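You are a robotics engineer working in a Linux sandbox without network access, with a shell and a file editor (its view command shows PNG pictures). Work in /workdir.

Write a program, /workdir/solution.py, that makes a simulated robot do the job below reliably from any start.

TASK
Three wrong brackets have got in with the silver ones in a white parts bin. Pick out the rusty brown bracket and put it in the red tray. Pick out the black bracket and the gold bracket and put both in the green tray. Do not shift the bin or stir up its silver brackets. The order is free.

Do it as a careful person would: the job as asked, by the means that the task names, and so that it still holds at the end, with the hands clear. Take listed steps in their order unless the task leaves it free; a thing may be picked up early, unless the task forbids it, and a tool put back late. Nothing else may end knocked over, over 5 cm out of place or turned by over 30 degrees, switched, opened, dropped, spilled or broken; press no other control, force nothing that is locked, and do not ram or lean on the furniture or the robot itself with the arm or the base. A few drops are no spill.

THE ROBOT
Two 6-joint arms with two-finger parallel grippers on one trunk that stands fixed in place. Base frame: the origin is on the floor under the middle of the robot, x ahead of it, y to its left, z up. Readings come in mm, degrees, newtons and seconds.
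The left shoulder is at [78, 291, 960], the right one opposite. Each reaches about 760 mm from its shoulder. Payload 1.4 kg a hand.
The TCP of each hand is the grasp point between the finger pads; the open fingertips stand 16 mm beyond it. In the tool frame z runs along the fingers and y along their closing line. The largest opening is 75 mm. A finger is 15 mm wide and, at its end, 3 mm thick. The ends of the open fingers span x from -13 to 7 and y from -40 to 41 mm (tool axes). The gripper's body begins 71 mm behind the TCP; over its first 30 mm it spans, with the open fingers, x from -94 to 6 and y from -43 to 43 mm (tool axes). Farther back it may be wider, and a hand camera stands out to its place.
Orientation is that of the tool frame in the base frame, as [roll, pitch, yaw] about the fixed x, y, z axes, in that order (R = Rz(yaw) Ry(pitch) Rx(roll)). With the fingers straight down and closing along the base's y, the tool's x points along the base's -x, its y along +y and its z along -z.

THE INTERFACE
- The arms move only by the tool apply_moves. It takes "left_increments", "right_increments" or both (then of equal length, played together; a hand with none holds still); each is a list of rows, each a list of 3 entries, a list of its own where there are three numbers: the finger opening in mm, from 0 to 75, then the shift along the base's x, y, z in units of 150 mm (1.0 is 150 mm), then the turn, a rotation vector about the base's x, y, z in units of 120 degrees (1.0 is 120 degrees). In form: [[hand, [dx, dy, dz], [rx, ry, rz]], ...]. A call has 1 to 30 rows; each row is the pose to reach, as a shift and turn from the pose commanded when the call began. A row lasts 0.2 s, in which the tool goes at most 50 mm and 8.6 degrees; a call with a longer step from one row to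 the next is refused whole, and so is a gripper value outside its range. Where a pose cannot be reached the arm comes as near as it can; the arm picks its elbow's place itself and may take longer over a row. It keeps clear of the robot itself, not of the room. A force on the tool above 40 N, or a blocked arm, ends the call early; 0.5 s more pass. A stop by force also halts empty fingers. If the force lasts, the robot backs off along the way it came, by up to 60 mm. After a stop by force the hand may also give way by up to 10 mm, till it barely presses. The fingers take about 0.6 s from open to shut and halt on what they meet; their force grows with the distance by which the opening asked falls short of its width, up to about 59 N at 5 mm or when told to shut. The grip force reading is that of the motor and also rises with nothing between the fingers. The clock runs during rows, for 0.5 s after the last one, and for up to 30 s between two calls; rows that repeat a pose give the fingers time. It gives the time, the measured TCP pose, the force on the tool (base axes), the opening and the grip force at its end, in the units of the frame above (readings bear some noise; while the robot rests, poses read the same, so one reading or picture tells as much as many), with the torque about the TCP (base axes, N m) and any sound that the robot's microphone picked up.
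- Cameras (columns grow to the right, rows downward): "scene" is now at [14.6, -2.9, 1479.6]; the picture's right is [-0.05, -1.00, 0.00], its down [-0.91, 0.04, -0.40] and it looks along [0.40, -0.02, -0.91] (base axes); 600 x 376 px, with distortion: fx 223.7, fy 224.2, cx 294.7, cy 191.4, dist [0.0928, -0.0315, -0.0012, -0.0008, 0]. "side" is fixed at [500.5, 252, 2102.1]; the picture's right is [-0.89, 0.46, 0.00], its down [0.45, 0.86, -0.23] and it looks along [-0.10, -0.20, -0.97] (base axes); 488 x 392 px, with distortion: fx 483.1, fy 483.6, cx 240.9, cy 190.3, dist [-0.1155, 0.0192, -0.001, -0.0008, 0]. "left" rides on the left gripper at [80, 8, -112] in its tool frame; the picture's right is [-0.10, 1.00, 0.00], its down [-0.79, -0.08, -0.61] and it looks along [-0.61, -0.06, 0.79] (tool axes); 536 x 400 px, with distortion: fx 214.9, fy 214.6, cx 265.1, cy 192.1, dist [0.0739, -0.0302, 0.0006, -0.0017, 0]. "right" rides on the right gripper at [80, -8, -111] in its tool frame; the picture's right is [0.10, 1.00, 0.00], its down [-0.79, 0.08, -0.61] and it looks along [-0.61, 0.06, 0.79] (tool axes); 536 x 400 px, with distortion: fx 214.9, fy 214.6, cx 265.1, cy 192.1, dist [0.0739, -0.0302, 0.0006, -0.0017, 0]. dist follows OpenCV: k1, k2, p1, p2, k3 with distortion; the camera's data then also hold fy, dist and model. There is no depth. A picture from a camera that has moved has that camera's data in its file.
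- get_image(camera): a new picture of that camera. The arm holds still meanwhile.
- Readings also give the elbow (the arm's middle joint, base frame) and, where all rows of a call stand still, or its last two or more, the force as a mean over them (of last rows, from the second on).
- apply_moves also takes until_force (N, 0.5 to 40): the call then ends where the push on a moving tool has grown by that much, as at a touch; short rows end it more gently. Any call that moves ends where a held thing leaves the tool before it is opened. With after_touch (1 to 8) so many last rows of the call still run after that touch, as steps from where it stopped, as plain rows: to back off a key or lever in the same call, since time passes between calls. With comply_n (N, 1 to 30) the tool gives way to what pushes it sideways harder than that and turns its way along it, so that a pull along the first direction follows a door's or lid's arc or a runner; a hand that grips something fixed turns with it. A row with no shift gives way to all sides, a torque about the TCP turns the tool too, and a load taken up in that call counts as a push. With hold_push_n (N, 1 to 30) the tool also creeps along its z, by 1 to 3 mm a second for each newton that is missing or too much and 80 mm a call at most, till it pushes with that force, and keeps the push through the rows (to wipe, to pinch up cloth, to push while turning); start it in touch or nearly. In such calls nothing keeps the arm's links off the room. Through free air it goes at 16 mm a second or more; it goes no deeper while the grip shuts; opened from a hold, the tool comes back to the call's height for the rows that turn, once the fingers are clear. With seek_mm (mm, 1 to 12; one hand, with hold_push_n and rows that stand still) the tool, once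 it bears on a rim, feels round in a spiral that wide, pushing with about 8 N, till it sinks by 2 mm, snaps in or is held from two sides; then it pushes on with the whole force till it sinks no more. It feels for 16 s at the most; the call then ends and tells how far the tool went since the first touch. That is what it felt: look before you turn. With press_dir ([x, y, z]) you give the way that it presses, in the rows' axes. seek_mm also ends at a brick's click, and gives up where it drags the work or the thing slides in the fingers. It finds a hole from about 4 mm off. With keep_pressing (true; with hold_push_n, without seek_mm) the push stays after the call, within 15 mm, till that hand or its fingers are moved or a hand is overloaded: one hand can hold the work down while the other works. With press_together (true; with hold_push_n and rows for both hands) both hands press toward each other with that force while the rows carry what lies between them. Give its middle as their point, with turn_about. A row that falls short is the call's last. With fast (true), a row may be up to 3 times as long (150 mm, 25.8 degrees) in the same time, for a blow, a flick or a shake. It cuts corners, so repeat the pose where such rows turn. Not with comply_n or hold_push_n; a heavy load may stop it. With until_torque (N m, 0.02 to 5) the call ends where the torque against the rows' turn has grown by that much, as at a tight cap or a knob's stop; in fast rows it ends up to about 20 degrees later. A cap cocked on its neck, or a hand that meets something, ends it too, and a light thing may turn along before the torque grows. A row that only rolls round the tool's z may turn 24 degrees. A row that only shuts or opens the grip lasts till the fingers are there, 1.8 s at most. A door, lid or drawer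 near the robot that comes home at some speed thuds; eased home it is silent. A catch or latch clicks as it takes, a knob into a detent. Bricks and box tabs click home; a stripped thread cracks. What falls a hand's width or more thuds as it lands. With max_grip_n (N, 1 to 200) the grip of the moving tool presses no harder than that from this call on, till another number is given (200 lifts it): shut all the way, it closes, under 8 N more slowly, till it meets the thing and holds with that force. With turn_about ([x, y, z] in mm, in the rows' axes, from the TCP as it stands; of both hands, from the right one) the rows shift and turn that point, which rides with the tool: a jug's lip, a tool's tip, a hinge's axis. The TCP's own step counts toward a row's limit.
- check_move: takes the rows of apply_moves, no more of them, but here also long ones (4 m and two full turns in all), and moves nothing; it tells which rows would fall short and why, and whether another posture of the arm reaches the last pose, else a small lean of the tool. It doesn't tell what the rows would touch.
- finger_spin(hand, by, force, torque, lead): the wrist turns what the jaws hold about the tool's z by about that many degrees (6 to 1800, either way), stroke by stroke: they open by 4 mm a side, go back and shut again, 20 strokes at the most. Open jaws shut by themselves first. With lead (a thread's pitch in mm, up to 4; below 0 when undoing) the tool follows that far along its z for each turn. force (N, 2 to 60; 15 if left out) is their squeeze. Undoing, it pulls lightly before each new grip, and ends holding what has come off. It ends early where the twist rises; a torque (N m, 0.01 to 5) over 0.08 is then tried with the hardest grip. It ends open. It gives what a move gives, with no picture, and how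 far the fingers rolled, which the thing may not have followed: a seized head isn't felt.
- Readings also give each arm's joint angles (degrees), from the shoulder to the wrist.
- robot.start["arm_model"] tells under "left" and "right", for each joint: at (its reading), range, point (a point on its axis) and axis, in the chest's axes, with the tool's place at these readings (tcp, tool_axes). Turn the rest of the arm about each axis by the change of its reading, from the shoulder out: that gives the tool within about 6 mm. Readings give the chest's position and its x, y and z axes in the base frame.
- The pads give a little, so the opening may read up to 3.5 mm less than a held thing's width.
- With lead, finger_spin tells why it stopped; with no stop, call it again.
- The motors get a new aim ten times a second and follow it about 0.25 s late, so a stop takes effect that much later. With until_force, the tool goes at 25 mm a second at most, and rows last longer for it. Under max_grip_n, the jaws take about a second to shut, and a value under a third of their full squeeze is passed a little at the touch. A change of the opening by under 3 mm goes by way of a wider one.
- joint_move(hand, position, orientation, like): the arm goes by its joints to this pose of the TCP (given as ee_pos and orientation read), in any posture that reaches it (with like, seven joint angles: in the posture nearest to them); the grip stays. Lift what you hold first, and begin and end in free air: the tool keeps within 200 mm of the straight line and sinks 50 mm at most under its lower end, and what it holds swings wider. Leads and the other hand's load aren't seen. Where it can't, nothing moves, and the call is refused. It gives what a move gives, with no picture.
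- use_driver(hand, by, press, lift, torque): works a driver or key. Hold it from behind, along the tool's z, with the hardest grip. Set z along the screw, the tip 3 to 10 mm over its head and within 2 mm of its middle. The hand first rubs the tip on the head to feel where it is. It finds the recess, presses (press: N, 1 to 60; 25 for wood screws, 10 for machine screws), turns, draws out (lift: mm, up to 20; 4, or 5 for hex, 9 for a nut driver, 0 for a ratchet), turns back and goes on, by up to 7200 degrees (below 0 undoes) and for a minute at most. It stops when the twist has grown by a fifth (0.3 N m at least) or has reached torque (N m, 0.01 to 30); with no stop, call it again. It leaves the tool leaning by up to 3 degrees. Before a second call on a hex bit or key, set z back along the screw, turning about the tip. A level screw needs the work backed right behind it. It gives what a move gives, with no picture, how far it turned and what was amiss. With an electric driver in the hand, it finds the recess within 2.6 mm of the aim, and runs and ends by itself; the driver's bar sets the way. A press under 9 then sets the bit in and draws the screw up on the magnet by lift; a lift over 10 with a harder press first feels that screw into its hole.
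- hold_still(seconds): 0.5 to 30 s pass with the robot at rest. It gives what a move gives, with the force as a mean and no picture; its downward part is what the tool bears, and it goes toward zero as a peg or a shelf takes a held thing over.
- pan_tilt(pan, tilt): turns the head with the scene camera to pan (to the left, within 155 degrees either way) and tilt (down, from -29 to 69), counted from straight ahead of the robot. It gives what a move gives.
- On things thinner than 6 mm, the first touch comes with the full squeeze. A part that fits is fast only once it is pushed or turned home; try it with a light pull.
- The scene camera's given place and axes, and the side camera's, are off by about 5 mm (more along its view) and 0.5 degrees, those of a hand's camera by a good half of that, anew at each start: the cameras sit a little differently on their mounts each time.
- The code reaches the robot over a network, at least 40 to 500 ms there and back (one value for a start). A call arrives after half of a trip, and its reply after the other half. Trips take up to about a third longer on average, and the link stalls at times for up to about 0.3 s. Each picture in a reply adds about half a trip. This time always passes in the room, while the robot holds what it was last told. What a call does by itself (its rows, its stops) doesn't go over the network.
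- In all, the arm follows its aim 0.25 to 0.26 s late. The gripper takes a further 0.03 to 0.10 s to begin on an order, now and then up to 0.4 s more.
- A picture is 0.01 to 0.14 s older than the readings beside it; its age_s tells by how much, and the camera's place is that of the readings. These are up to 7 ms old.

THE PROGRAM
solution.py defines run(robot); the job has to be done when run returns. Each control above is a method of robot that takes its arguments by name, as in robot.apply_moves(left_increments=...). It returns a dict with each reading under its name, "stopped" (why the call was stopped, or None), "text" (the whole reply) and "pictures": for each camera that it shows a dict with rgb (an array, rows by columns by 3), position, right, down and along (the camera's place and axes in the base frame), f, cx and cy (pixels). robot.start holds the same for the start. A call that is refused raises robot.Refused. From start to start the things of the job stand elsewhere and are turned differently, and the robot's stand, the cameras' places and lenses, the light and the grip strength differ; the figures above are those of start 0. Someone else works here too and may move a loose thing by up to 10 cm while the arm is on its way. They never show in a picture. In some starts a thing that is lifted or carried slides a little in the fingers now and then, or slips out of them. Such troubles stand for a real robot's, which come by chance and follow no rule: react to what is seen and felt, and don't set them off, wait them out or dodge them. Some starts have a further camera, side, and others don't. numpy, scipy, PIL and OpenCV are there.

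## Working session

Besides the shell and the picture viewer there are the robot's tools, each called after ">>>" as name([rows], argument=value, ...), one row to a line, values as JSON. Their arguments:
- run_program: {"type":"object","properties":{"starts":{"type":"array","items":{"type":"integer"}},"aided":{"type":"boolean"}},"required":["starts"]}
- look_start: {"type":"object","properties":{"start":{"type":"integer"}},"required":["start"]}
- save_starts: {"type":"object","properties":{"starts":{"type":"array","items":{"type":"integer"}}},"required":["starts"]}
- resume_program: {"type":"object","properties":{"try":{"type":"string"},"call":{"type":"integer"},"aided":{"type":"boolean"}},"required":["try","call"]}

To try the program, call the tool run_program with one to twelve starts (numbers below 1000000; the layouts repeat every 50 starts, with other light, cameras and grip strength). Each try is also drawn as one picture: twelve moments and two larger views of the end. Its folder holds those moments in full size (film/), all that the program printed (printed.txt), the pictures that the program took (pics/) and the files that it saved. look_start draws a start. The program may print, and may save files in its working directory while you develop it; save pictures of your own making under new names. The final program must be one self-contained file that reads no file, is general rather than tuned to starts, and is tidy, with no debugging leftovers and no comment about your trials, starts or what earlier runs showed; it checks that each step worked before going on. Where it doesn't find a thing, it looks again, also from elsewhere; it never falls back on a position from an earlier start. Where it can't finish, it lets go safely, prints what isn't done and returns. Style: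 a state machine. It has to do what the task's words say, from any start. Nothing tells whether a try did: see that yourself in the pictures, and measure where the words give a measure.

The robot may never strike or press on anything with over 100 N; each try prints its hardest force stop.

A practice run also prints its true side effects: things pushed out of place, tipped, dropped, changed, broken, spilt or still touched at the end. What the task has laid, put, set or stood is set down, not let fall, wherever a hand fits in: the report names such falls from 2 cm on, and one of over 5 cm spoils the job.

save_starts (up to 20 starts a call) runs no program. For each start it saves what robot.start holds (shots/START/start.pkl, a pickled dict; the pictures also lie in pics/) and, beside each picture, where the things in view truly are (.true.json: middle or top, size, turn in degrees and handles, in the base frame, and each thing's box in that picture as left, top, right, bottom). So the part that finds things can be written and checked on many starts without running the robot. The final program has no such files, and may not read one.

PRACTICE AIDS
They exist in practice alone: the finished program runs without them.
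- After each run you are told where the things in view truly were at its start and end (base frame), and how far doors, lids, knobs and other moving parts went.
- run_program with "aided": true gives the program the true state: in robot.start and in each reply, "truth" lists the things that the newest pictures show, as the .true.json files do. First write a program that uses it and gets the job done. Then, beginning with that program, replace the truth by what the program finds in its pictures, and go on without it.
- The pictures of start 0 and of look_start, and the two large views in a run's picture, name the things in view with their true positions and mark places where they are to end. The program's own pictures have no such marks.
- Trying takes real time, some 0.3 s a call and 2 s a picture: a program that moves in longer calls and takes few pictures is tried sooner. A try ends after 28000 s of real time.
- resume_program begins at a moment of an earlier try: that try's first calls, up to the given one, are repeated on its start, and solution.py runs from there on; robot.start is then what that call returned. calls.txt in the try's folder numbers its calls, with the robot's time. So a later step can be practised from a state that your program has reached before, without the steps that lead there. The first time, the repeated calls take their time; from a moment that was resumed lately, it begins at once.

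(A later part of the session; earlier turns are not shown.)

```bash
cd /workdir && cat src/a_core.py src/b_box.py
```

```text
"""Sort the three wrong brackets out of the white bin: rusty to red, gold and black to green.

The joints are soft and their readings are off, so every fine move is made relative to
what the hand's camera sees: the outline of the fingers gives the camera's place on the
hand, and the edges of the bin or of a tray give the hand's true place over them.
Lengths are in mm and angles in degrees.
"""
import heapq
from dataclasses import dataclass
from enum import Enum, auto
from itertools import product

import cv2
import numpy as np
from scipy.spatial.transform import Rotation

BENCH_Z = 780.0
TRAVEL_Z = BENCH_Z + 108                # the fingertips' height on the way, well over the bin
UP = np.array([0.0, 0.0, 1.0])
TIP = np.array([6.5, 0.0, 17.8])        # the fingertips' lowest corner, tool axes
WIDE_OPEN = 75.0
REACH = 700.0                           # from an arm's base, along the bench
TRUNK = 280.0                           # the hands don't work nearer to the robot's middle
SEEK_STEP = 10                          # the grid on which boxes are sought


class Setback(Exception):
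    """A step didn't work."""


# ---------------------------------------------------------------- geometry

def turn(vector):
    return Rotation.from_rotvec(vector, degrees=True).as_matrix()


def turn_of(matrix):
    return Rotation.from_matrix(matrix).as_rotvec(degrees=True)


def heading(yaw):
    return np.array([np.cos(np.radians(yaw)), np.sin(np.radians(yaw)), 0.0])


def bearing(vector):
    return float(np.degrees(np.arctan2(vector[1], vector[0])))


def wrap(angle, period=360.0):
    return (angle + period / 2) % period - period / 2


def ramp(value, zero, one):
    return np.clip((value - zero) / (one - zero), 0, 1)


def distance(a, b):
    """Along the bench."""
    return np.linalg.norm(np.asarray(a)[..., :2] - np.asarray(b)[..., :2], axis=-1)


def tool_axes(yaw, lean):
    """Fingers down, leaning toward the heading yaw and closing across it."""
    return turn(yaw * UP) @ turn([0, -lean, 0]) @ np.diag([-1.0, 1.0, -1.0])


@dataclass
class Pose:
    at: np.ndarray
    axes: np.ndarray

    def __matmul__(self, other):
        return Pose(self.at + self.axes @ other.at, self.axes @ other.axes)

    def inverse(self):
        return Pose(-self.at @ self.axes, self.axes.T)

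    def place(self, points):
        return np.asarray(points, float) @ self.axes.T + self.at

    def local(self, points):
        return (np.asarray(points, float) - self.at) @ self.axes

    def shifted(self, by):
        return Pose(self.at + by, self.axes)

    def toward(self, other, share, about):
        """The pose on the way to another one, along an arc round the upright through about."""
        swing = wrap(bearing(other.at - about) - bearing(self.at - about))
        back, on = turn(-swing * UP), turn(share * swing * UP)
        return Pose(about + on @ ((1 - share) * (self.at - about) + share * back @ (other.at - about)),
                    on @ turn(share * turn_of(back @ other.axes @ self.axes.T)) @ self.axes)


def on_bench(xy, yaw):
    return Pose(np.array([*xy, BENCH_Z]), turn(yaw * UP))


def tip_pose(tip, axes):
    """The pose of the tool that has its fingertips at tip."""
    return Pose(np.asarray(tip, float) - axes @ TIP, axes)


def segment(start, end, count):
    """Points along a straight edge, each with the edge's direction."""
    start, end = np.array(start, float), np.array(end, float)
    points = start + np.linspace(0.06, 0.94, count)[:, None] * (end - start)
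    return np.hstack([points, np.tile((end - start) / np.linalg.norm(end - start), (count, 1))])


def corners(half_x, half_y, z):
    return np.array([[-half_x, -half_y, z], [half_x, -half_y, z],
                     [half_x, half_y, z], [-half_x, half_y, z]], float)


def ring(half_x, half_y, z, count):
    """Points round a level rectangle, count to a side."""
    ends = corners(half_x, half_y, z)
    return np.vstack([segment(ends[i - 1], ends[i], count)[:, :3] for i in range(4)])


def grid(xs, ys, zs):
    return np.array(list(product(xs, ys, zs)), float)


# ---------------------------------------------------------------- pictures

class View:
    """A picture with its lens and the pose of its camera."""

    def __init__(self, picture):
        self.rgb = np.asarray(picture["rgb"], np.float32)
        self.focal = np.array([picture["f"], picture.get("fy", picture["f"])], float)
        self.centre = np.array([picture["cx"], picture["cy"]], float)
        self.dist = np.array(picture.get("dist", np.zeros(5)), float)
        axes = np.array([picture["right"], picture["down"], picture["along"]], float).T
        self.pose = Pose(np.array(picture["position"], float), turn(turn_of(axes)))
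        self.shade = np.log(self.rgb.mean(axis=2) + 10)
        logs = np.log(self.rgb + 4)
        tints = logs[..., :2] - logs[..., 1:]
        tints -= np.median(tints[self.shade >= np.median(self.shade)], axis=0)      # takes out the colour cast
        self.red_over_green, self.green_over_blue = tints[..., 0], tints[..., 1]
        self.grey = ramp(np.abs(tints).max(axis=2), 0.35, 0.2)
        self.clear = np.ones(self.shade.shape, np.float32)      # 0 where the hand is in the way

    def pixels(self, seen):
        """Pixels of points that are given in the camera's axes."""
        depth = np.maximum(seen[..., 2], 1.0)
        x, y = seen[..., 0] / depth, seen[..., 1] / depth
        r = np.minimum(x * x + y * y, 2.8)
        k1, k2, p1, p2, k3 = self.dist
        gain = 1 + r * (k1 + r * (k2 + r * k3))
        bent = np.stack([x * gain + 2 * p1 * x * y + p2 * (r + 2 * x * x),
                         y * gain + p1 * (r + 2 * y * y) + 2 * p2 * x * y], axis=-1)
        return np.clip(bent * self.focal + self.centre, -4000, 4000)

    def project(self, points):
        return self.pixels(self.pose.local(points))

    def on_level(self, pixels, z):
        """Where the rays of these pixels meet the height z."""
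        matrix = np.array([[self.focal[0], 0, self.centre[0]], [0, self.focal[1], self.centre[1]], [0, 0, 1]])
        flat = cv2.undistortPoints(np.array(pixels, float).reshape(-1, 1, 2), matrix, self.dist)
        rays = np.c_[flat.reshape(-1, 2), np.ones(len(flat))] @ self.pose.axes.T
        return self.pose.at + rays * ((z - self.pose.at[2]) / np.minimum(rays[:, 2:], -1e-3))

    def covered_by(self, *point_sets):
        """The pixels within the hulls of these sets of points, as 1 among 0."""
        mask = np.zeros(self.shade.shape, np.uint8)
        for points in point_sets:
            if self.pose.local(points)[:, 2].min() > 5:
                cv2.fillConvexPoly(mask, cv2.convexHull(np.round(self.project(points) * 8).astype(np.int32)), 1, shift=3)
        return mask


def sample(image, pixels, smooth=False):
    """The image's values at these pixels; 0 outside it."""
    table = pixels.reshape(-1, pixels.shape[-2], 2).astype(np.float32)
    values = cv2.remap(image, table, None, cv2.INTER_CUBIC if smooth else cv2.INTER_LINEAR)
    return values.reshape(pixels.shape[:-1] + image.shape[2:])


def excess(image, region):
    """By how much each pixel lies over what is usual in a region."""
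    return image - np.median(image[region > 0])


def weighed(inside, outside):
    """A pattern: points where a thing's evidence should be high, and where low, with their weights."""
    return np.vstack([np.c_[inside, np.full(len(inside), 1 / len(inside))],
                      np.c_[outside, np.full(len(outside), -1 / len(outside))]])


@dataclass
class Match:
    merit: float            # for ranking matches in one picture
    contrast: float         # 1 where all that is in view agrees with the pattern, 0 for no likeness
    xy: np.ndarray
    yaw: float


def match(view, evidence, window, frame, pattern, places, stride, bounds=np.inf):
    """Breeds places (x, y, yaw) on a frame till a pattern lies best on the evidence within the window.

    The evidence runs from 0 to 1. stride is how far off, in mm, the nearest of the given places may be,
    and bounds are the largest sizes of x and y.
    """
    rng = np.random.default_rng(0)
    camera = frame.inverse() @ view.pose
    x, y, z, weights = pattern.T
    jitter = 0.6 * np.array([1, 1, np.degrees(1 / np.sqrt(np.mean(x * x + y * y)))])
    pixel = np.median(np.linalg.norm(places * [1, 1, 0] - camera.at, axis=1)) / view.focal[0]
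    layers = np.dstack([evidence * window, window]).astype(np.float32)
    for step in stride * np.array([1.0, 0.7, 0.45, 0.25, 0.12, 0.06]):
        places[:, :2] = np.clip(places[:, :2], -bounds, bounds)
        cos, sin = np.cos(np.radians(places[:, 2:])), np.sin(np.radians(places[:, 2:]))
        points = np.broadcast_arrays(places[:, :1] + cos * x - sin * y, places[:, 1:2] + sin * x + cos * y, z)
        values = sample(cv2.GaussianBlur(layers, (0, 0), max(0.5 * step / pixel, 0.6)),
                        view.pixels(camera.local(np.stack(points, axis=-1))))
        contrast, shown = values[..., 0] @ weights, values[..., 1] @ np.maximum(weights, 0)
        order = np.argsort(0.35 * shown - contrast)[:60]
        best = places[order]
        places = np.vstack([best, np.repeat(best, 15, axis=0) + rng.normal(size=(15 * len(best), 3)) * step * jitter])
    contrast, shown = contrast[order[0]], shown[order[0]]
    return Match(contrast - 0.35 * shown, contrast / max(shown, 0.45), best[0, :2], best[0, 2])


class EdgeFit:
    """Finds a camera's pose relative to a model from the model's edges in one channel.

    An edge row holds a point, a direction and a sign: 1 where the channel rises to the
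    right of the direction as seen, -1 where it falls, 0 where it may do either.
    The unknown is a shift and a turn of the camera about a pivot.
    """

    def __init__(self, view, channel, camera, pivot, spread, least_step):
        self.view, self.channel, self.camera = view, channel, camera
        self.pivot, self.spread, self.least_step = pivot, np.array(spread, float), least_step
        self.change = np.zeros(6)
        self.count = self.share = 0     # of the visible points of signed edges, those that fit
        self.scatter = np.inf           # the mean error of all visible points, in pixels

    def pose(self):
        spin = turn(self.change[3:])
        return Pose(self.pivot + spin @ (self.camera.at - self.pivot) + self.change[:3], spin @ self.camera.axes)

    def _project(self, points, changes):
        spins = turn(changes[:, 3:])
        places = self.pivot + spins @ (self.camera.at - self.pivot) + changes[:, :3]
        return self.view.pixels((points[None] - places[:, None]) @ (spins @ self.camera.axes))

    def _normals(self, edges, changes):
        pixels = self._project(edges[:, :3], changes)
        along = self._project(edges[:, :3] + edges[:, 3:6], changes) - pixels
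        along /= np.linalg.norm(along, axis=-1, keepdims=True) + 1e-9
        return pixels, np.stack([-along[..., 1], along[..., 0]], axis=-1)

    def search(self, edges, reach=1.0):
        """Coarse step: breeds the changes whose edges lie best on the picture's."""
        rng = np.random.default_rng(0)
        changes = self.change + rng.normal(size=(3000, 6)) * self.spread * reach
        changes[0] = self.change
        for blur, jitter in ((3.0, 0.3), (2.2, 0.2), (1.6, 0.1), (1.2, 0.05), (1.2, 0.0)):
            soft = cv2.GaussianBlur(self.channel, (0, 0), blur)
            slope = np.dstack([cv2.Sobel(soft, -1, 1, 0), cv2.Sobel(soft, -1, 0, 1)])
            slope *= self.view.clear[..., None] * blur / (8 * self.least_step)
            pixels, normals = self._normals(edges, changes)
            rise = (sample(slope, pixels) * normals).sum(axis=-1)
            rise = np.where(edges[:, 6] == 0, 0.5 * np.abs(rise), rise * edges[:, 6])
            score = np.tanh(rise / 2).sum(axis=1) - 0.1 * ((changes / self.spread) ** 2).sum(axis=1)
            best = changes[np.argsort(-score)[:40]]
            changes = np.vstack([best, np.repeat(best, 25, axis=0)
                                 + rng.normal(size=(1000, 6)) * self.spread * reach * jitter])
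        self.change = best[0]

    def _measure(self, edges, radius):
        pixels, normals = (a[0] for a in self._normals(edges, self.change[None]))
        steps = np.arange(-radius - 0.75, radius + 0.76, 0.25)
        across = pixels[:, None] + normals[:, None] * steps[:, None]
        along = normals[:, None, ::-1] * [1, -1]
        profile = np.mean([sample(self.channel, across + k * along, True) for k in (-1, 0, 1)], axis=0)
        rise = profile[:, 6:] - profile[:, :-6]
        rise = np.where(edges[:, 6:] == 0, np.abs(rise), rise * edges[:, 6:])
        peak = rise.argmax(axis=1)
        inner = np.clip(peak, 1, rise.shape[1] - 2)
        before, top, after = (rise[np.arange(len(edges)), inner + k] for k in (-1, 0, 1))
        offset = steps[inner + 3] + 0.125 * (before - after) / np.minimum(before - 2 * top + after, -1e-9)
        visible = sample(self.view.clear, across).min(axis=1) > 0.99
        found = visible & (peak == inner) & (top > self.least_step)
        return pixels + normals * offset[:, None], normals, visible, found

    def refine(self, edges, radii):
        """Fine step, by the edges found within each of these radii in turn."""
        nudges = np.vstack([np.zeros(6), 0.01 * np.eye(6)])
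        for radius in radii:
            marks, normals, visible, found = self._measure(edges, radius)
            for _ in range(5):
                misses = ((self._project(edges[:, :3], self.change + nudges) - marks) * normals).sum(axis=-1)
                slopes = np.c_[(misses[1:] - misses[0]).T / 0.01, edges[:, 6]]
                weights = found / (0.25 + (misses[0] / (0.25 * radius)) ** 2 * 0.25)
                prior = 1 / np.append(self.spread, 0.3) ** 2       # the last unknown is the edges' bloom
                step = np.linalg.solve(slopes.T @ (slopes * weights[:, None]) + np.diag(prior),
                                       slopes.T @ (weights * misses[0]) + prior * np.append(self.change, 0))
                self.change = self.change - step[:6]
        counted = visible & (edges[:, 6] != 0)
        self.count = (counted & found & (np.abs(misses[0]) < 1.0)).sum()
        self.share = self.count / max(counted.sum(), 1)
        errors = np.where(found, np.minimum(np.abs(misses[0] - step[6] * edges[:, 6]), 1.5), 1.5)
        self.scatter = errors[visible].mean() if visible.any() else 1.5


def signed(rows, sign):
    rows = np.vstack(rows)
    return np.c_[rows, np.full(len(rows), sign)]



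# ---------------------------------------------------------------- the bin, the trays and the bench

class Support:
    """What a bracket can lie on. Its own axes have their origin on the bench; its sizes are half sizes."""

    FLOOR_Z = 0.0
    LEAST_CONTRAST = 0.55       # of a bracket that is taken as seen on it

    def __init__(self, name, xy=None):
        self.name, self.xy, self.yaw = name, xy, 0.0

    @property
    def frame(self):
        return on_bench(self.xy, self.yaw)

    def floor_points(self):
        points = grid(*(np.linspace(-half, half, 7) for half in self.FLOOR), [self.FLOOR_Z + 2])
        return points[distance(self.frame.place(points), [0, 0]) > TRUNK]


class Patch(Support):
    """A square of the bench."""

    FLOOR = (90.0, 90.0)
    LEAST_CONTRAST = 0.62
    rim = np.empty((0, 3))

    def __init__(self, xy, boxes):
        super().__init__("bench", xy)
        self.boxes = boxes

    def window(self, view):
        """The pixels that show the square and a margin."""
        tiles = [self.frame.place(corners(20, 20, 0) + middle)
                 for middle in grid(range(-100, 101, 40), range(-100, 101, 40), [0])]
        solids = [box.frame.place(np.vstack([corners(*box.OUTER, z) for z in (0, box.HEIGHT)])) for box in self.boxes]
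        return view.covered_by(*tiles) * (1 - view.covered_by(*solids))

    def blackness(self, view, floor):
        return view.grey * ramp(excess(view.shade, floor), -0.7, -1.0)


class Box(Support):
    """An open box that stands on the bench."""

    def __init__(self, name):
        super().__init__(name)
        self.certainty = 0.0        # that it stands at xy; 1 is sure
        self.margin = 0.0           # by how much it has fitted the pictures better than with a quarter turn more

    @property
    def rim(self):
        return self.frame.place(corners(*self.OUTER, self.HEIGHT))

    def window(self, view):
        """The pixels that show the inside."""
        return view.covered_by(self.frame.place(corners(*np.subtract(self.OPENING, 1), self.HEIGHT)))

    def clearance(self, points):
        """The least distance of the points from the walls; below 0 where one is in a wall."""
        points = self.frame.local(points)
        across, z = np.abs(points[:, :2]), points[:, 2:]
        hollow = np.add(self.FLOOR, ramp(z, self.FLOOR_Z, self.HEIGHT) * np.subtract(self.OPENING, self.FLOOR))
        return np.c_[across - self.OUTER, z - self.HEIGHT, (hollow - across).min(axis=1)].max(axis=1).min()

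    def hides(self, points, eye):
        """Which of the points lie behind a wall."""
        points, eye = self.frame.local(points), self.frame.local(eye)
        at_rim = np.abs(points + (eye - points) * (self.HEIGHT - points[:, 2:]) / (eye[2] - points[:, 2:]))[:, :2]
        inside = (np.abs(points[:, :2]) < self.OUTER).all(axis=1)
        return np.where(inside, (at_rim > self.OPENING).any(axis=1), (at_rim < self.OUTER).all(axis=1))

    def matches(self, view, points):
        """Up to three likely places of the box near these points of the bench."""
        evidence = self.evidence(view)
        bench = on_bench([0, 0], 0)
        middles = bench.place(np.c_[points, np.full(len(points), (self.FLOOR_Z + self.HEIGHT) / 2)])
        hints = cv2.GaussianBlur((evidence - 0.5) * self.MIDDLE * view.clear, (0, 0), 3)
        points = points[(sample(hints, view.project(middles)[None])[0] > 0) & (view.pose.local(middles)[:, 2] > 50)]
        found, yaws = [], np.linspace(0, self.PERIOD, 6, endpoint=False)
        while len(points) and len(found) < 3:
            places = np.array([(*xy, yaw) for xy in points[::len(points) // 4000 + 1] for yaw in yaws], float)
            best = match(view, evidence, view.clear, bench, self.PATTERN, places, SEEK_STEP)
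            if best.contrast < 0.3:
                break
            found.append(best)
            points = points[distance(points, best.xy) > 70]
        return found

    def seek(self, view, points):
        """Takes the place that a view from afar shows, if that is surer than the one known."""
        for found in self.matches(view, points):
            certainty, yaw, margin = self.rate(view, found)
            if certainty > self.certainty:
                self.certainty, self.margin, self.xy = certainty, margin, found.xy
                self.yaw += wrap(yaw - self.yaw, 180)


class Bin(Box):
    OUTER, OPENING, FLOOR = (60.0, 63.5), (54.3, 58.3), (41.0, 45.0)
    HEIGHT, FLOOR_Z = 66.0, 40.0
    PATTERN = weighed(ring(58, 61, 66, 9), np.vstack([ring(49, 52, 66, 7), ring(25, 25, 50, 3)]))
    MIDDLE, PERIOD = -1, 90     # it is nearly square
    LEAST_STEP = 0.04

    def evidence(self, view):
        """The rim is lighter than what is round it, the inside darker but not black, and neither has a colour."""
        patch = (int(75 * view.focal[0] / (view.pose.at[2] - BENCH_Z - self.HEIGHT)) | 1,) * 2
        lightest = cv2.dilate(view.shade, np.ones(patch, np.uint8))
        relief = np.tanh((view.shade - cv2.blur(view.shade, patch)) / 0.25)
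        return 0.5 + 0.5 * relief * view.grey * ramp(lightest - view.shade, 1.9, 1.4)

    def blackness(self, view, floor):
        """Black steel is darker than the floor or, where it shines, pinker; silver is greener."""
        red, yellow = view.red_over_green, view.green_over_blue
        pinker = excess(cv2.GaussianBlur(red - yellow, (0, 0), 0.8), floor)
        needed = np.interp(excess(view.shade, floor), [-1, -0.55, -0.35, 0.2, 0.6], [-0.06, -0.01, 0.085, 0.1, 0.125])
        return ramp(pinker - needed, -0.02, 0.02) * ramp(excess(red + yellow, floor), 0.4, 0.25)

    def rate(self, view, found):
        """How sure a match is, the yaw at which its edges fit best, and by what margin."""
        ratings = []
        for yaw in (found.yaw, found.yaw + 90):
            camera = on_bench(found.xy, yaw).inverse() @ view.pose
            fit = EdgeFit(view, self.channel(view), camera, self.HEIGHT * UP, [3, 3, 2, 0.3, 0.3, 2], self.LEAST_STEP)
            fit.refine(self.edges(camera), (2, 1.5, 1.5))
            ratings.append((fit.scatter, fit.share / 0.9 * min(found.contrast / 0.45, fit.count / 80, 1), yaw))
        (scatter, certainty, yaw), worse = sorted(ratings)
        return certainty, yaw, worse[0] - scatter

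    def channel(self, view):
        return view.rgb.mean(axis=2) / 100

    def edges(self, camera):
        """The rim, which is lighter than the inside, and the walls that face the camera."""
        inner = corners(*self.OPENING, self.HEIGHT)
        top, foot = corners(*self.OUTER, self.HEIGHT), corners(*self.OUTER, 0)
        facing = [np.cross(top[(i + 1) % 4] - top[i], UP) @ (camera.at - top[i]) > 1500 for i in range(4)]
        edges = []
        for i in range(4):
            j = (i + 1) % 4
            edges.append(signed([segment(inner[i], inner[j], 28)], 1))
            if facing[i]:
                edges.append(signed([segment(top[i], top[j], 20)], -1))
                edges.append(signed([segment(foot[i], foot[j], 16)], 0))
            if facing[i] != facing[j]:
                edges.append(signed([segment(foot[j], top[j], 10)], 0))
        return np.vstack(edges)


class Tray(Box):
    OUTER, OPENING, FLOOR, FOOT = (52.5, 37.5), (50.0, 35.0), (48.0, 33.0), (51.0, 36.0)
    HEIGHT, FLOOR_Z = 28.0, 3.8
    PATTERN = weighed(np.vstack([ring(48, 33, 26, 6), ring(46, 31, 6, 4), ring(20, 12, 4, 2)]),
                      np.vstack([ring(60, 45, 28, 6), ring(59, 44, 0, 6)]))
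    MIDDLE, PERIOD = 1, 180
    LEAST_STEP = 0.06

    def __init__(self, colour):
        super().__init__(colour + " tray")
        self.red = colour == "red"

    def evidence(self, view):
        redness, yellowness = view.red_over_green, view.green_over_blue
        tint = np.minimum(redness, redness + yellowness) if self.red else np.minimum(-redness, yellowness)
        return ramp(tint, 0.15, 0.35)

    def blackness(self, view, floor):
        """Darker than the floor, with little of its colour, and grey at heart, unlike a shaded wall."""
        chroma = np.log(np.ptp(view.rgb, axis=2) + 1)
        return (ramp(excess(view.shade, floor), 0.2, -0.1) * ramp(excess(chroma, floor), -0.55, -1.0)
                * cv2.dilate(view.grey, np.ones((7, 7), np.uint8)))

    def rate(self, view, found):
        return found.contrast / 0.5, found.yaw, np.inf

    def channel(self, view):
        """The light in the tray's own colour; 0 for dark things of no colour, and less for bright ones."""
        own, other = (view.rgb[..., band] for band in ((0, 1) if self.red else (1, 0)))
        return (np.minimum(3 * (own - other), own - 15) - np.maximum(other - 100, 0)) / 100

    def edges(self, camera):
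        """The rim's inner edge, and the outline: the foot of the walls that face the camera, the top of the others."""
        inner = corners(*self.OPENING, self.HEIGHT)
        top, foot = corners(*self.OUTER, self.HEIGHT), corners(*self.FOOT, 0)
        edges = []
        for i in range(4):
            j = (i + 1) % 4
            facing = np.cross(top[j] - top[i], top[i] - foot[i]) @ (camera.at - top[i]) > 0
            for outline, sign in ((inner, 1), (foot if facing else top, -1)):
                edges.append(signed([segment(outline[i], outline[j], 24)[1:-1]], sign))
        return np.vstack(edges)
```

```bash
cd /workdir && cat src/c_bracket.py src/d_arm.py
```

```text
# ---------------------------------------------------------------- the brackets

def bracket_pattern(axes):
    """A bracket, 34 by 14 by 9 and bent like a Z, as it rests on a floor after being turned by axes."""
    def flats(us, vs):
        points = grid(us, vs, [0])
        points[:, 2] = np.where(points[:, 0] > 0, 4.2, -3.2)
        return points

    lengths = [-15.5, -12, -6, -2, 2, 6, 12, 15.5]
    inside = np.vstack([flats(lengths, [-5.6, 5.6]), flats([-15.5, -2, 2, 15.5], [-2, 2]),
                        grid([0], [-5.6, 0, 5.6], [0])])
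    outside = np.vstack([flats(lengths, [-9, 9]), flats([-19.5, 19.5], [-5, -2, 2, 5])])
    inside, outside = inside @ axes.T, outside @ axes.T
    lift = (1.3 - inside[:, 2].min()) * UP
    return weighed(inside + lift, outside + lift)


@dataclass
class Spot:
    """Where a bracket lies or is to lie, in the axes of its support."""
    support: Support
    xy: np.ndarray
    yaw: float

    @property
    def frame(self):
        return self.support.frame @ Pose(np.array([*self.xy, self.support.FLOOR_Z]), turn(self.yaw * UP))

    def clearance(self, points):
        """The least distance of the points from a bracket that lies here."""
        return (np.abs(self.frame.local(points)) - [17, 7, 10]).max(axis=1).min()

    def shown(self, view, margin=0.0):
        """The share of its outline, widened by a margin, that neither a wall nor the hand hides."""
        outline = np.vstack([ring(17 + margin, 7 + margin, z, 4) for z in (1, 9)])
        return sample(self.support.window(view) * view.clear, view.project(self.frame.place(outline))[None]).mean()

    def shows_whole(self, view):
        return self.shown(view, 3.0) > 0.97


class Bracket:
    RESTS = [bracket_pattern(turn(tilt)) for tilt in ([0, 0, 0], [0, 24, 0], [90, 0, 0], [-90, 0, 0])]
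    OUTLINE = ring(17, 7, 0, 4)

    def __init__(self, colour, spot, tray):
        self.colour, self.tray = colour, tray
        self.left_at = spot         # where it lay at first, was set down or slipped
        self.spot = spot            # the same, or where it was seen since
        self.may_stay = False       # if it is found in its tray: it was set down there
        self.done = False
        self.troubles = []          # what went wrong with it
        self.failed_grips = []      # their places and closing lines
        self.unfit_arms = []

    def evidence(self, view, window, support):
        """How much each pixel looks like this bracket, from 0 to 1."""
        red, yellow = view.red_over_green, view.green_over_blue
        if self.colour == "gold":
            hue = ramp(red, -0.35, -0.15) * ramp(yellow - 1.6 * red, -0.05, 0.15)
            chroma = hue * (view.rgb[..., 1] - view.rgb[..., 2])
            golden = ramp(yellow * hue, 0.2, 0.35) * ramp(chroma, 10, 24)
            golden *= ramp(chroma - 0.4 * cv2.dilate(chroma, np.ones((5, 5), np.uint8)), -4, 4)     # less the blur
            return cv2.morphologyEx(golden, cv2.MORPH_CLOSE, np.ones((15, 15), np.uint8))           # with the glare
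        if self.colour == "rusty":
            hue = ramp(yellow - 1.6 * red, 0.1, -0.1) * ramp(yellow - 0.2 * red, 0.0, 0.15)
            return hue * ramp(red * hue, 0.15, 0.3)
        floor = window * view.covered_by(support.frame.place(corners(*support.FLOOR, support.FLOOR_Z)))
        return support.blackness(view, floor if floor.sum() > 100 else window)

    def sight(self, view, support, near=None):
        """The spot where this bracket lies on a support, or near a spot on it; None if it isn't seen there."""
        window = support.window(view) * view.clear
        if window.sum() < 300:
            return None
        evidence = self.evidence(view, window, support)
        floor = support.frame.shifted(support.FLOOR_Z * UP)
        blobs = cv2.GaussianBlur(evidence * window, (0, 0), 1.5) - cv2.GaussianBlur(evidence * window, (0, 0), 20)
        pixels = np.argwhere(blobs > 0.3)[:, ::-1]
        if len(pixels) < 20:
            return None
        points = floor.local(view.on_level(pixels, floor.at[2] + 5))[:, :2]
        if near is not None:
            points = np.vstack([near.xy, points[distance(points, near.xy) < 20]])
        rng = np.random.default_rng(0)
        places = np.c_[rng.choice(points, 4000) + rng.normal(size=(4000, 2)) * 3, rng.uniform(-180, 180, 4000)]
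        bounds = np.subtract(support.FLOOR, 4)
        flat, *tilted = (match(view, evidence, window, floor, pattern, places, 4.0, bounds) for pattern in self.RESTS)
        best = max(flat, *tilted, key=lambda found: found.merit + 0.08 * (found is flat))
        if best.contrast < support.LEAST_CONTRAST - 0.1 * (near is not None):
            return None
        return Spot(support, best.xy, best.yaw)


# ---------------------------------------------------------------- the arms

def finger_edges(opening):
    """The outline of both fingers as the hand's camera sees it, tool axes."""
    outline = [((7.4, 2.3, 15), (8.1, 5.8, -8), 10), ((8.1, 6.35, -12), (8.6, 17.4, -40), 14),
               ((-37, 1.1, -22), (-9, -0.1, 12), 12), ((7.3, 0.5, 15.1), (7.3, 1.2, 15.1), 2)]
    edges = []
    for side in (-1, 1):
        for start, end, count in outline:
            start, end = (np.add(p, [0, opening / 2, 0]) * [1, side, 1] for p in (start, end))
            edges.append(signed([segment(start, end, count)], -side))
    return np.vstack(edges)


def hand_parts(opening):
    """The corners of the hand's convex parts, tool axes; four at one end of each, then four at the other."""
    sections = {16: (-7, 2.5), -10: (-30, 6), -47: (-62, 24), -60: (-70, 30)}    # z: far x, thickness
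    parts = []
    for side in (-1, 1):
        rings = [[(x, side * (opening / 2 + y), z) for x in (8, far) for y in (0, thick if x > 0 else 2)]
                 for z, (far, thick) in sections.items()]
        parts += [np.array(a + b, float) for a, b in zip(rings, rings[1:])]
    return parts + [grid([10, -94], [-45, 45], [-54, -100])]


def hand_points(opening):
    """Points all along the hand's edges and on its camera, tool axes."""
    edges = [np.linspace(part[:4], part[4:], 8).reshape(-1, 3) for part in hand_parts(opening)]
    return np.vstack(edges + [grid([60, 80, 100], [-30, 0, 30], [-95])])


class Chain:
    """The joints of one arm, from the robot's own model."""

    ELBOW = 2

    def __init__(self, start, side):
        model = start["arm_model"][side]
        chest = Pose(np.array(start["chest position"], float), np.array(start["chest axes"], float).T)
        self.used = [i for i, axis in enumerate(model["axis"]) if np.linalg.norm(axis) > 0.5]
        self.rest = np.array(model["at"], float)[self.used]
        self.points = chest.place(np.array(model["point"])[self.used])
        axes = np.array(model["axis"], float)[self.used] @ chest.axes.T
        self.axes = axes / np.linalg.norm(axes, axis=1, keepdims=True)
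        self.tool = chest @ Pose(np.array(model["tcp"], float), turn(turn_of(np.array(model["tool_axes"]).T)))
        self.low, self.high = np.array(model["range"], float)[self.used].T + [[9], [-9]]
        self.low[self.ELBOW] = 22.0     # a straight arm is hard to steer

    def forward(self, angles):
        """The tool's pose, and how its place and turn change with each joint."""
        link = Pose(np.zeros(3), np.eye(3))
        axes, points = [], []
        for axis, point, spin in zip(self.axes, self.points, turn(self.axes * (angles - self.rest)[:, None])):
            axes.append(link.axes @ axis)
            points.append(link.place(point))
            link = link @ Pose(point - spin @ point, spin)
        tool = link @ self.tool
        return tool, np.vstack([np.radians(np.cross(axes, tool.at - np.array(points))).T, np.array(axes).T])

    def solve(self, pose, angles):
        """Joint angles for a pose, and by how much they miss it (a degree counts as 3 mm)."""
        scale = np.array([1, 1, 1, 3, 3, 3.0])
        for _ in range(30):
            tool, slopes = self.forward(angles)
            miss = scale * np.r_[pose.at - tool.at, turn_of(pose.axes @ tool.axes.T)]
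            slopes = slopes * scale[:, None]
            pull = slopes.T @ miss
            slopes[:, ((angles <= self.low) & (pull < 0)) | ((angles >= self.high) & (pull > 0))] = 0
            step = np.linalg.solve(slopes.T @ slopes + 0.005 * np.eye(6), slopes.T @ miss)
            size = np.abs(step).max()
            if size < 0.005:
                break
            angles = np.clip(angles + step * min(1.0, 25 / size), self.low, self.high)
        return angles, float(np.linalg.norm(miss))


@dataclass
class Fix:
    """A tool's pose in the axes of a box, from the box's edges in a picture."""
    tool: Pose
    quality: float          # the share of the edges that fit, less if the readings speak against it
    scatter: float


class Arm:
    """One arm with its gripper and camera. Poses are true ones: readings with the last correction."""

    LAG_RISING = np.array([0.2, 0.55, 0.42, 0.4, 0.42, 0.33])     # how far friction holds each joint back
    LAG_FALLING = np.array([0.2, 0.85, 0.55, 0.42, 0.42, 0.33])
    JOINT_STEP = np.array([5, 3.5, 4, 5, 5, 7])                   # in a row, so that the arm doesn't swing

    def __init__(self, robot, side):
        self.robot, self.side = robot, side
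        self.chain = Chain(robot.start, side)
        self.base = self.chain.points[0] * [1, 1, 0]
        self.reply = robot.start
        self.opening = WIDE_OPEN
        self.aim = None                     # the commanded joint angles, where they are known
        self.level = np.eye(3)              # the reading's error of tilt ...
        self.rise = 0.0                     # ... and of height
        self.corrected_at = None
        self.mount = self.read.inverse() @ View(robot.start["pictures"][side]).pose     # the camera, tool axes
        self.calibrated = False

    @property
    def read(self):
        axes = Rotation.from_euler("xyz", self.reply[self.side + "_orientation"], degrees=True).as_matrix()
        return Pose(np.array(self.reply[self.side + "_ee_pos"], float), axes)

    @property
    def pose(self):
        return Pose(self.read.at + self.rise * UP, self.level @ self.read.axes)

    @property
    def tip(self):
        return self.pose.place(TIP)

    @property
    def is_high(self):
        return self.tip[2] > TRAVEL_Z - 15

    @property
    def width(self):
        return float(self.reply[self.side + "_grip_width"])

    @property
    def holding(self):
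        return self.opening == 0 and self.width > 3

    @property
    def angles(self):
        return np.array(self.reply[self.side + "_joint angles"], float)[self.chain.used]

    def as_read(self, pose):
        return Pose(pose.at - self.rise * UP, self.level.T @ pose.axes)

    # Planning

    def cheapest(self, options):
        """Of options (cost, poses to go through, plan), the plan that costs least with the arm's strain."""
        queue = [(cost, False, i) for i, (cost, _, _) in enumerate(options)]
        heapq.heapify(queue)
        checks = 25
        while queue and checks:
            cost, strained, i = heapq.heappop(queue)
            _, poses, plan = options[i]
            if not strained:
                strain = self._strain(poses)
                if strain < np.inf:
                    heapq.heappush(queue, (cost + strain, True, i))
            elif self._allows(poses):
                return plan
            else:
                checks -= 1
        return None

    def _strain(self, poses):
        """Grows as the elbow straightens and as joints near their ends."""
        angles, worst = self.angles, 0.0
        for pose in poses:
            angles, miss = self.chain.solve(self.as_read(pose), angles)
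            if miss > 1:
                return np.inf
            room = np.minimum(angles - self.chain.low, self.chain.high - angles)
            worst = max(worst, 0.02 * max(55 - angles[Chain.ELBOW], 0) ** 2 + 0.5 * np.maximum(12 - room, 0).sum())
        return worst

    def _allows(self, poses):
        path = self._path(poses, 40.0)
        rows = self._rows([self._origin()] + [path[i] for i in np.unique(np.linspace(0, len(path) - 1, 30, dtype=int))])
        return "every row is in reach" in self.robot.check_move(**rows)["text"]

    def _path(self, poses, step):
        """Joint angles along arcs through the poses, with a soft start and end on each."""
        last = self.read
        path = [self.chain.solve(last, self.angles)[0]]
        for goal in map(self.as_read, poses):
            count = max(np.linalg.norm(goal.at - last.at) / step, np.linalg.norm(turn_of(goal.axes @ last.axes.T)) / 6)
            for phase in np.linspace(0, np.pi, int(1.4 * count) + 2)[1:]:
                path.append(self.chain.solve(last.toward(goal, (1 - np.cos(phase)) / 2, self.base), path[-1])[0])
            last = goal
        return path

    def _origin(self):
        return self.angles if self.aim is None else self.aim

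    def _rows(self, path):
        origin, *poses = (self.chain.forward(angles)[0] for angles in path)
        return {self.side + "_increments": [[self.opening, ((pose.at - origin.at) / 150).tolist(),
                                             (turn_of(pose.axes @ origin.axes.T) / 120).tolist()] for pose in poses]}

    # Moving

    def move(self, pose, step, opening=None):
        """Goes to a pose by about step mm a row, each joint led by its friction's lag."""
        self.opening = self.opening if opening is None else opening
        now, *path = self._path([pose], step)
        aims = []
        for angles in path:
            moved = np.clip((angles - now) / 0.15, -1, 1)
            aims.append(angles + moved * np.where(moved > 0, self.LAG_RISING, self.LAG_FALLING))
            now = np.clip(now, angles - 0.15, angles + 0.15)
        self._play(aims + aims[-1:])

    def grip(self, opening):
        self.opening = opening
        self._play([self._origin()] * 2)

    def lift(self):
        if not self.is_high:
            self.move(self.pose.shifted((TRAVEL_Z - self.tip[2]) * UP), 14)

    def travel(self, pose, opening=None):
        self.lift()
        if self.aim is None:
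            self._take_aim()
        self.move(pose, 36, opening)

    def park(self, swing=45):
        """Draws the hand back, up and outward, where it hides least."""
        yaw = swing * np.sign(self.base[1])
        pose = Pose(self.base + 230 * heading(yaw) + (BENCH_Z + 220) * UP, tool_axes(yaw, 15))
        if np.linalg.norm(self.pose.at - pose.at) > 30:
            self.travel(pose)

    def _take_aim(self):
        """Commands the present pose outright, as rows count from the last command."""
        angles = self.chain.solve(self.read, self.angles)[0]
        pose = self.chain.forward(angles)[0]
        self._accept(angles, self.robot.joint_move(
            hand=self.side, position=pose.at.tolist(), like=list(self.reply[self.side + "_joint angles"]),
            orientation=Rotation.from_matrix(pose.axes).as_euler("xyz", degrees=True).tolist()))

    def _play(self, aims):
        path = [self._origin()]
        for aim in aims:
            here, there = self.chain.forward(path[-1])[0], self.chain.forward(aim)[0]
            count = max(np.linalg.norm(there.at - here.at) / 46, np.linalg.norm(turn_of(there.axes @ here.axes.T)) / 8,
                        *np.abs(aim - path[-1]) / self.JOINT_STEP, 1)
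            path += list(np.linspace(path[-1], aim, int(np.ceil(count)) + 1)[1:])
        for first in range(0, len(path) - 1, 30):
            part = path[first:first + 31]
            self._accept(None if self.aim is None else part[-1], self.robot.apply_moves(**self._rows(part)))

    def _accept(self, aim, reply):
        self.aim, self.reply = aim, reply
        if reply["stopped"] or "out of reach" in reply["text"]:
            self.aim = None
            raise Setback(f"the {self.side} arm stopped short ({reply['stopped'] or 'out of reach'})")

    # Seeing

    def look(self):
        """A picture from the hand, with the camera's best known pose and the hand masked out."""
        view = View(self.robot.get_image(camera=self.side)["pictures"][self.side])
        if not self.calibrated and self.width > WIDE_OPEN - 1.5:
            self._calibrate(view)
        view.pose = self.pose @ self.mount
        margin = np.ones((3, 3) if self.calibrated else (15, 15), np.uint8)
        view.clear -= cv2.dilate(view.covered_by(*map(self.pose.place, hand_parts(self.width))), margin)
        return view

    def _calibrate(self, view):
        """Corrects the camera's place on the hand by the outline of the wide open fingers."""
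        fit = EdgeFit(view, view.rgb.mean(axis=2), self.mount, self.mount.at, [3, 1.5, 3, 0.3, 0.3, 0.3], 15)
        edges = finger_edges(WIDE_OPEN)
        fit.search(edges)
        fit.refine(edges, (3, 2, 2))
        if fit.share > 0.75:
            self.mount, self.calibrated = fit.pose(), True

    def locate(self, view, box):
        """Fits a box to the picture, and by it corrects the box's pose and the arm's. False if it isn't there."""
        fix = self._best_fix(view, box, box.yaw)
        if box.margin < 0.3 and self.is_high:
            other = self._best_fix(view, box, box.yaw + 90)
            box.margin += (other.scatter - fix.scatter) * (max(fix.quality, other.quality) > 0.85)
            if box.margin < 0:
                fix, box.margin = other, -box.margin
        if fix.quality < 0.65:
            return False
        spin = self.read.axes @ fix.tool.axes.T
        box.yaw = bearing([spin[0, 0] + spin[1, 1], spin[1, 0] - spin[0, 1]])
        box.xy = (self.read.at - turn(box.yaw * UP) @ fix.tool.at)[:2]
        tool = box.frame @ fix.tool
        self.level, self.rise = tool.axes @ self.read.axes.T, tool.at[2] - self.read.at[2]
        self.corrected_at = self.read.at
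        view.pose = self.pose @ self.mount
        return True

    def _best_fix(self, view, box, yaw):
        """Tries the box where it was, then with more doubt and wherever else the picture suggests."""
        moved = np.inf if self.corrected_at is None else np.linalg.norm(self.read.at - self.corrected_at)
        fixes = [self._fix(view, box, on_bench(box.xy, yaw), np.clip(moved / 200, 0.3, 1))]
        if fixes[0].quality < 0.85:
            steps = np.arange(-140, 141, SEEK_STEP)
            found = box.matches(view, box.xy + grid(steps, steps, [0])[:, :2]) if self.is_high else []
            places = [(box.xy, yaw)] + [(each.xy, yaw + wrap(each.yaw - yaw, box.PERIOD)) for each in found]
            fixes += [self._fix(view, box, on_bench(*place), 1) for place in places]
        return max(fixes, key=lambda fix: fix.quality)

    def _fix(self, view, box, frame, doubt):
        tool = frame.inverse() @ self.pose
        fit = EdgeFit(view, box.channel(view), tool @ self.mount, tool.at,
                      doubt * np.array([9, 9, 5, 2.5, 2.5, 3.5]), box.LEAST_STEP)
        fit.search(box.edges(fit.pose())[::2])
        fit.refine(box.edges(fit.pose()), (4, 3))
        fit.refine(box.edges(fit.pose()), (2, 2))
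        tool = fit.pose() @ self.mount.inverse()
        tilt = np.degrees(np.linalg.norm(tool.axes[2] - self.read.axes[2]))
        likely = ramp(tilt, 14, 8) * ramp(abs(BENCH_Z + tool.at[2] - self.read.at[2]), 35, 20)
        return Fix(tool, fit.share * min(fit.count / 40, 1) * likely, fit.scatter)
```

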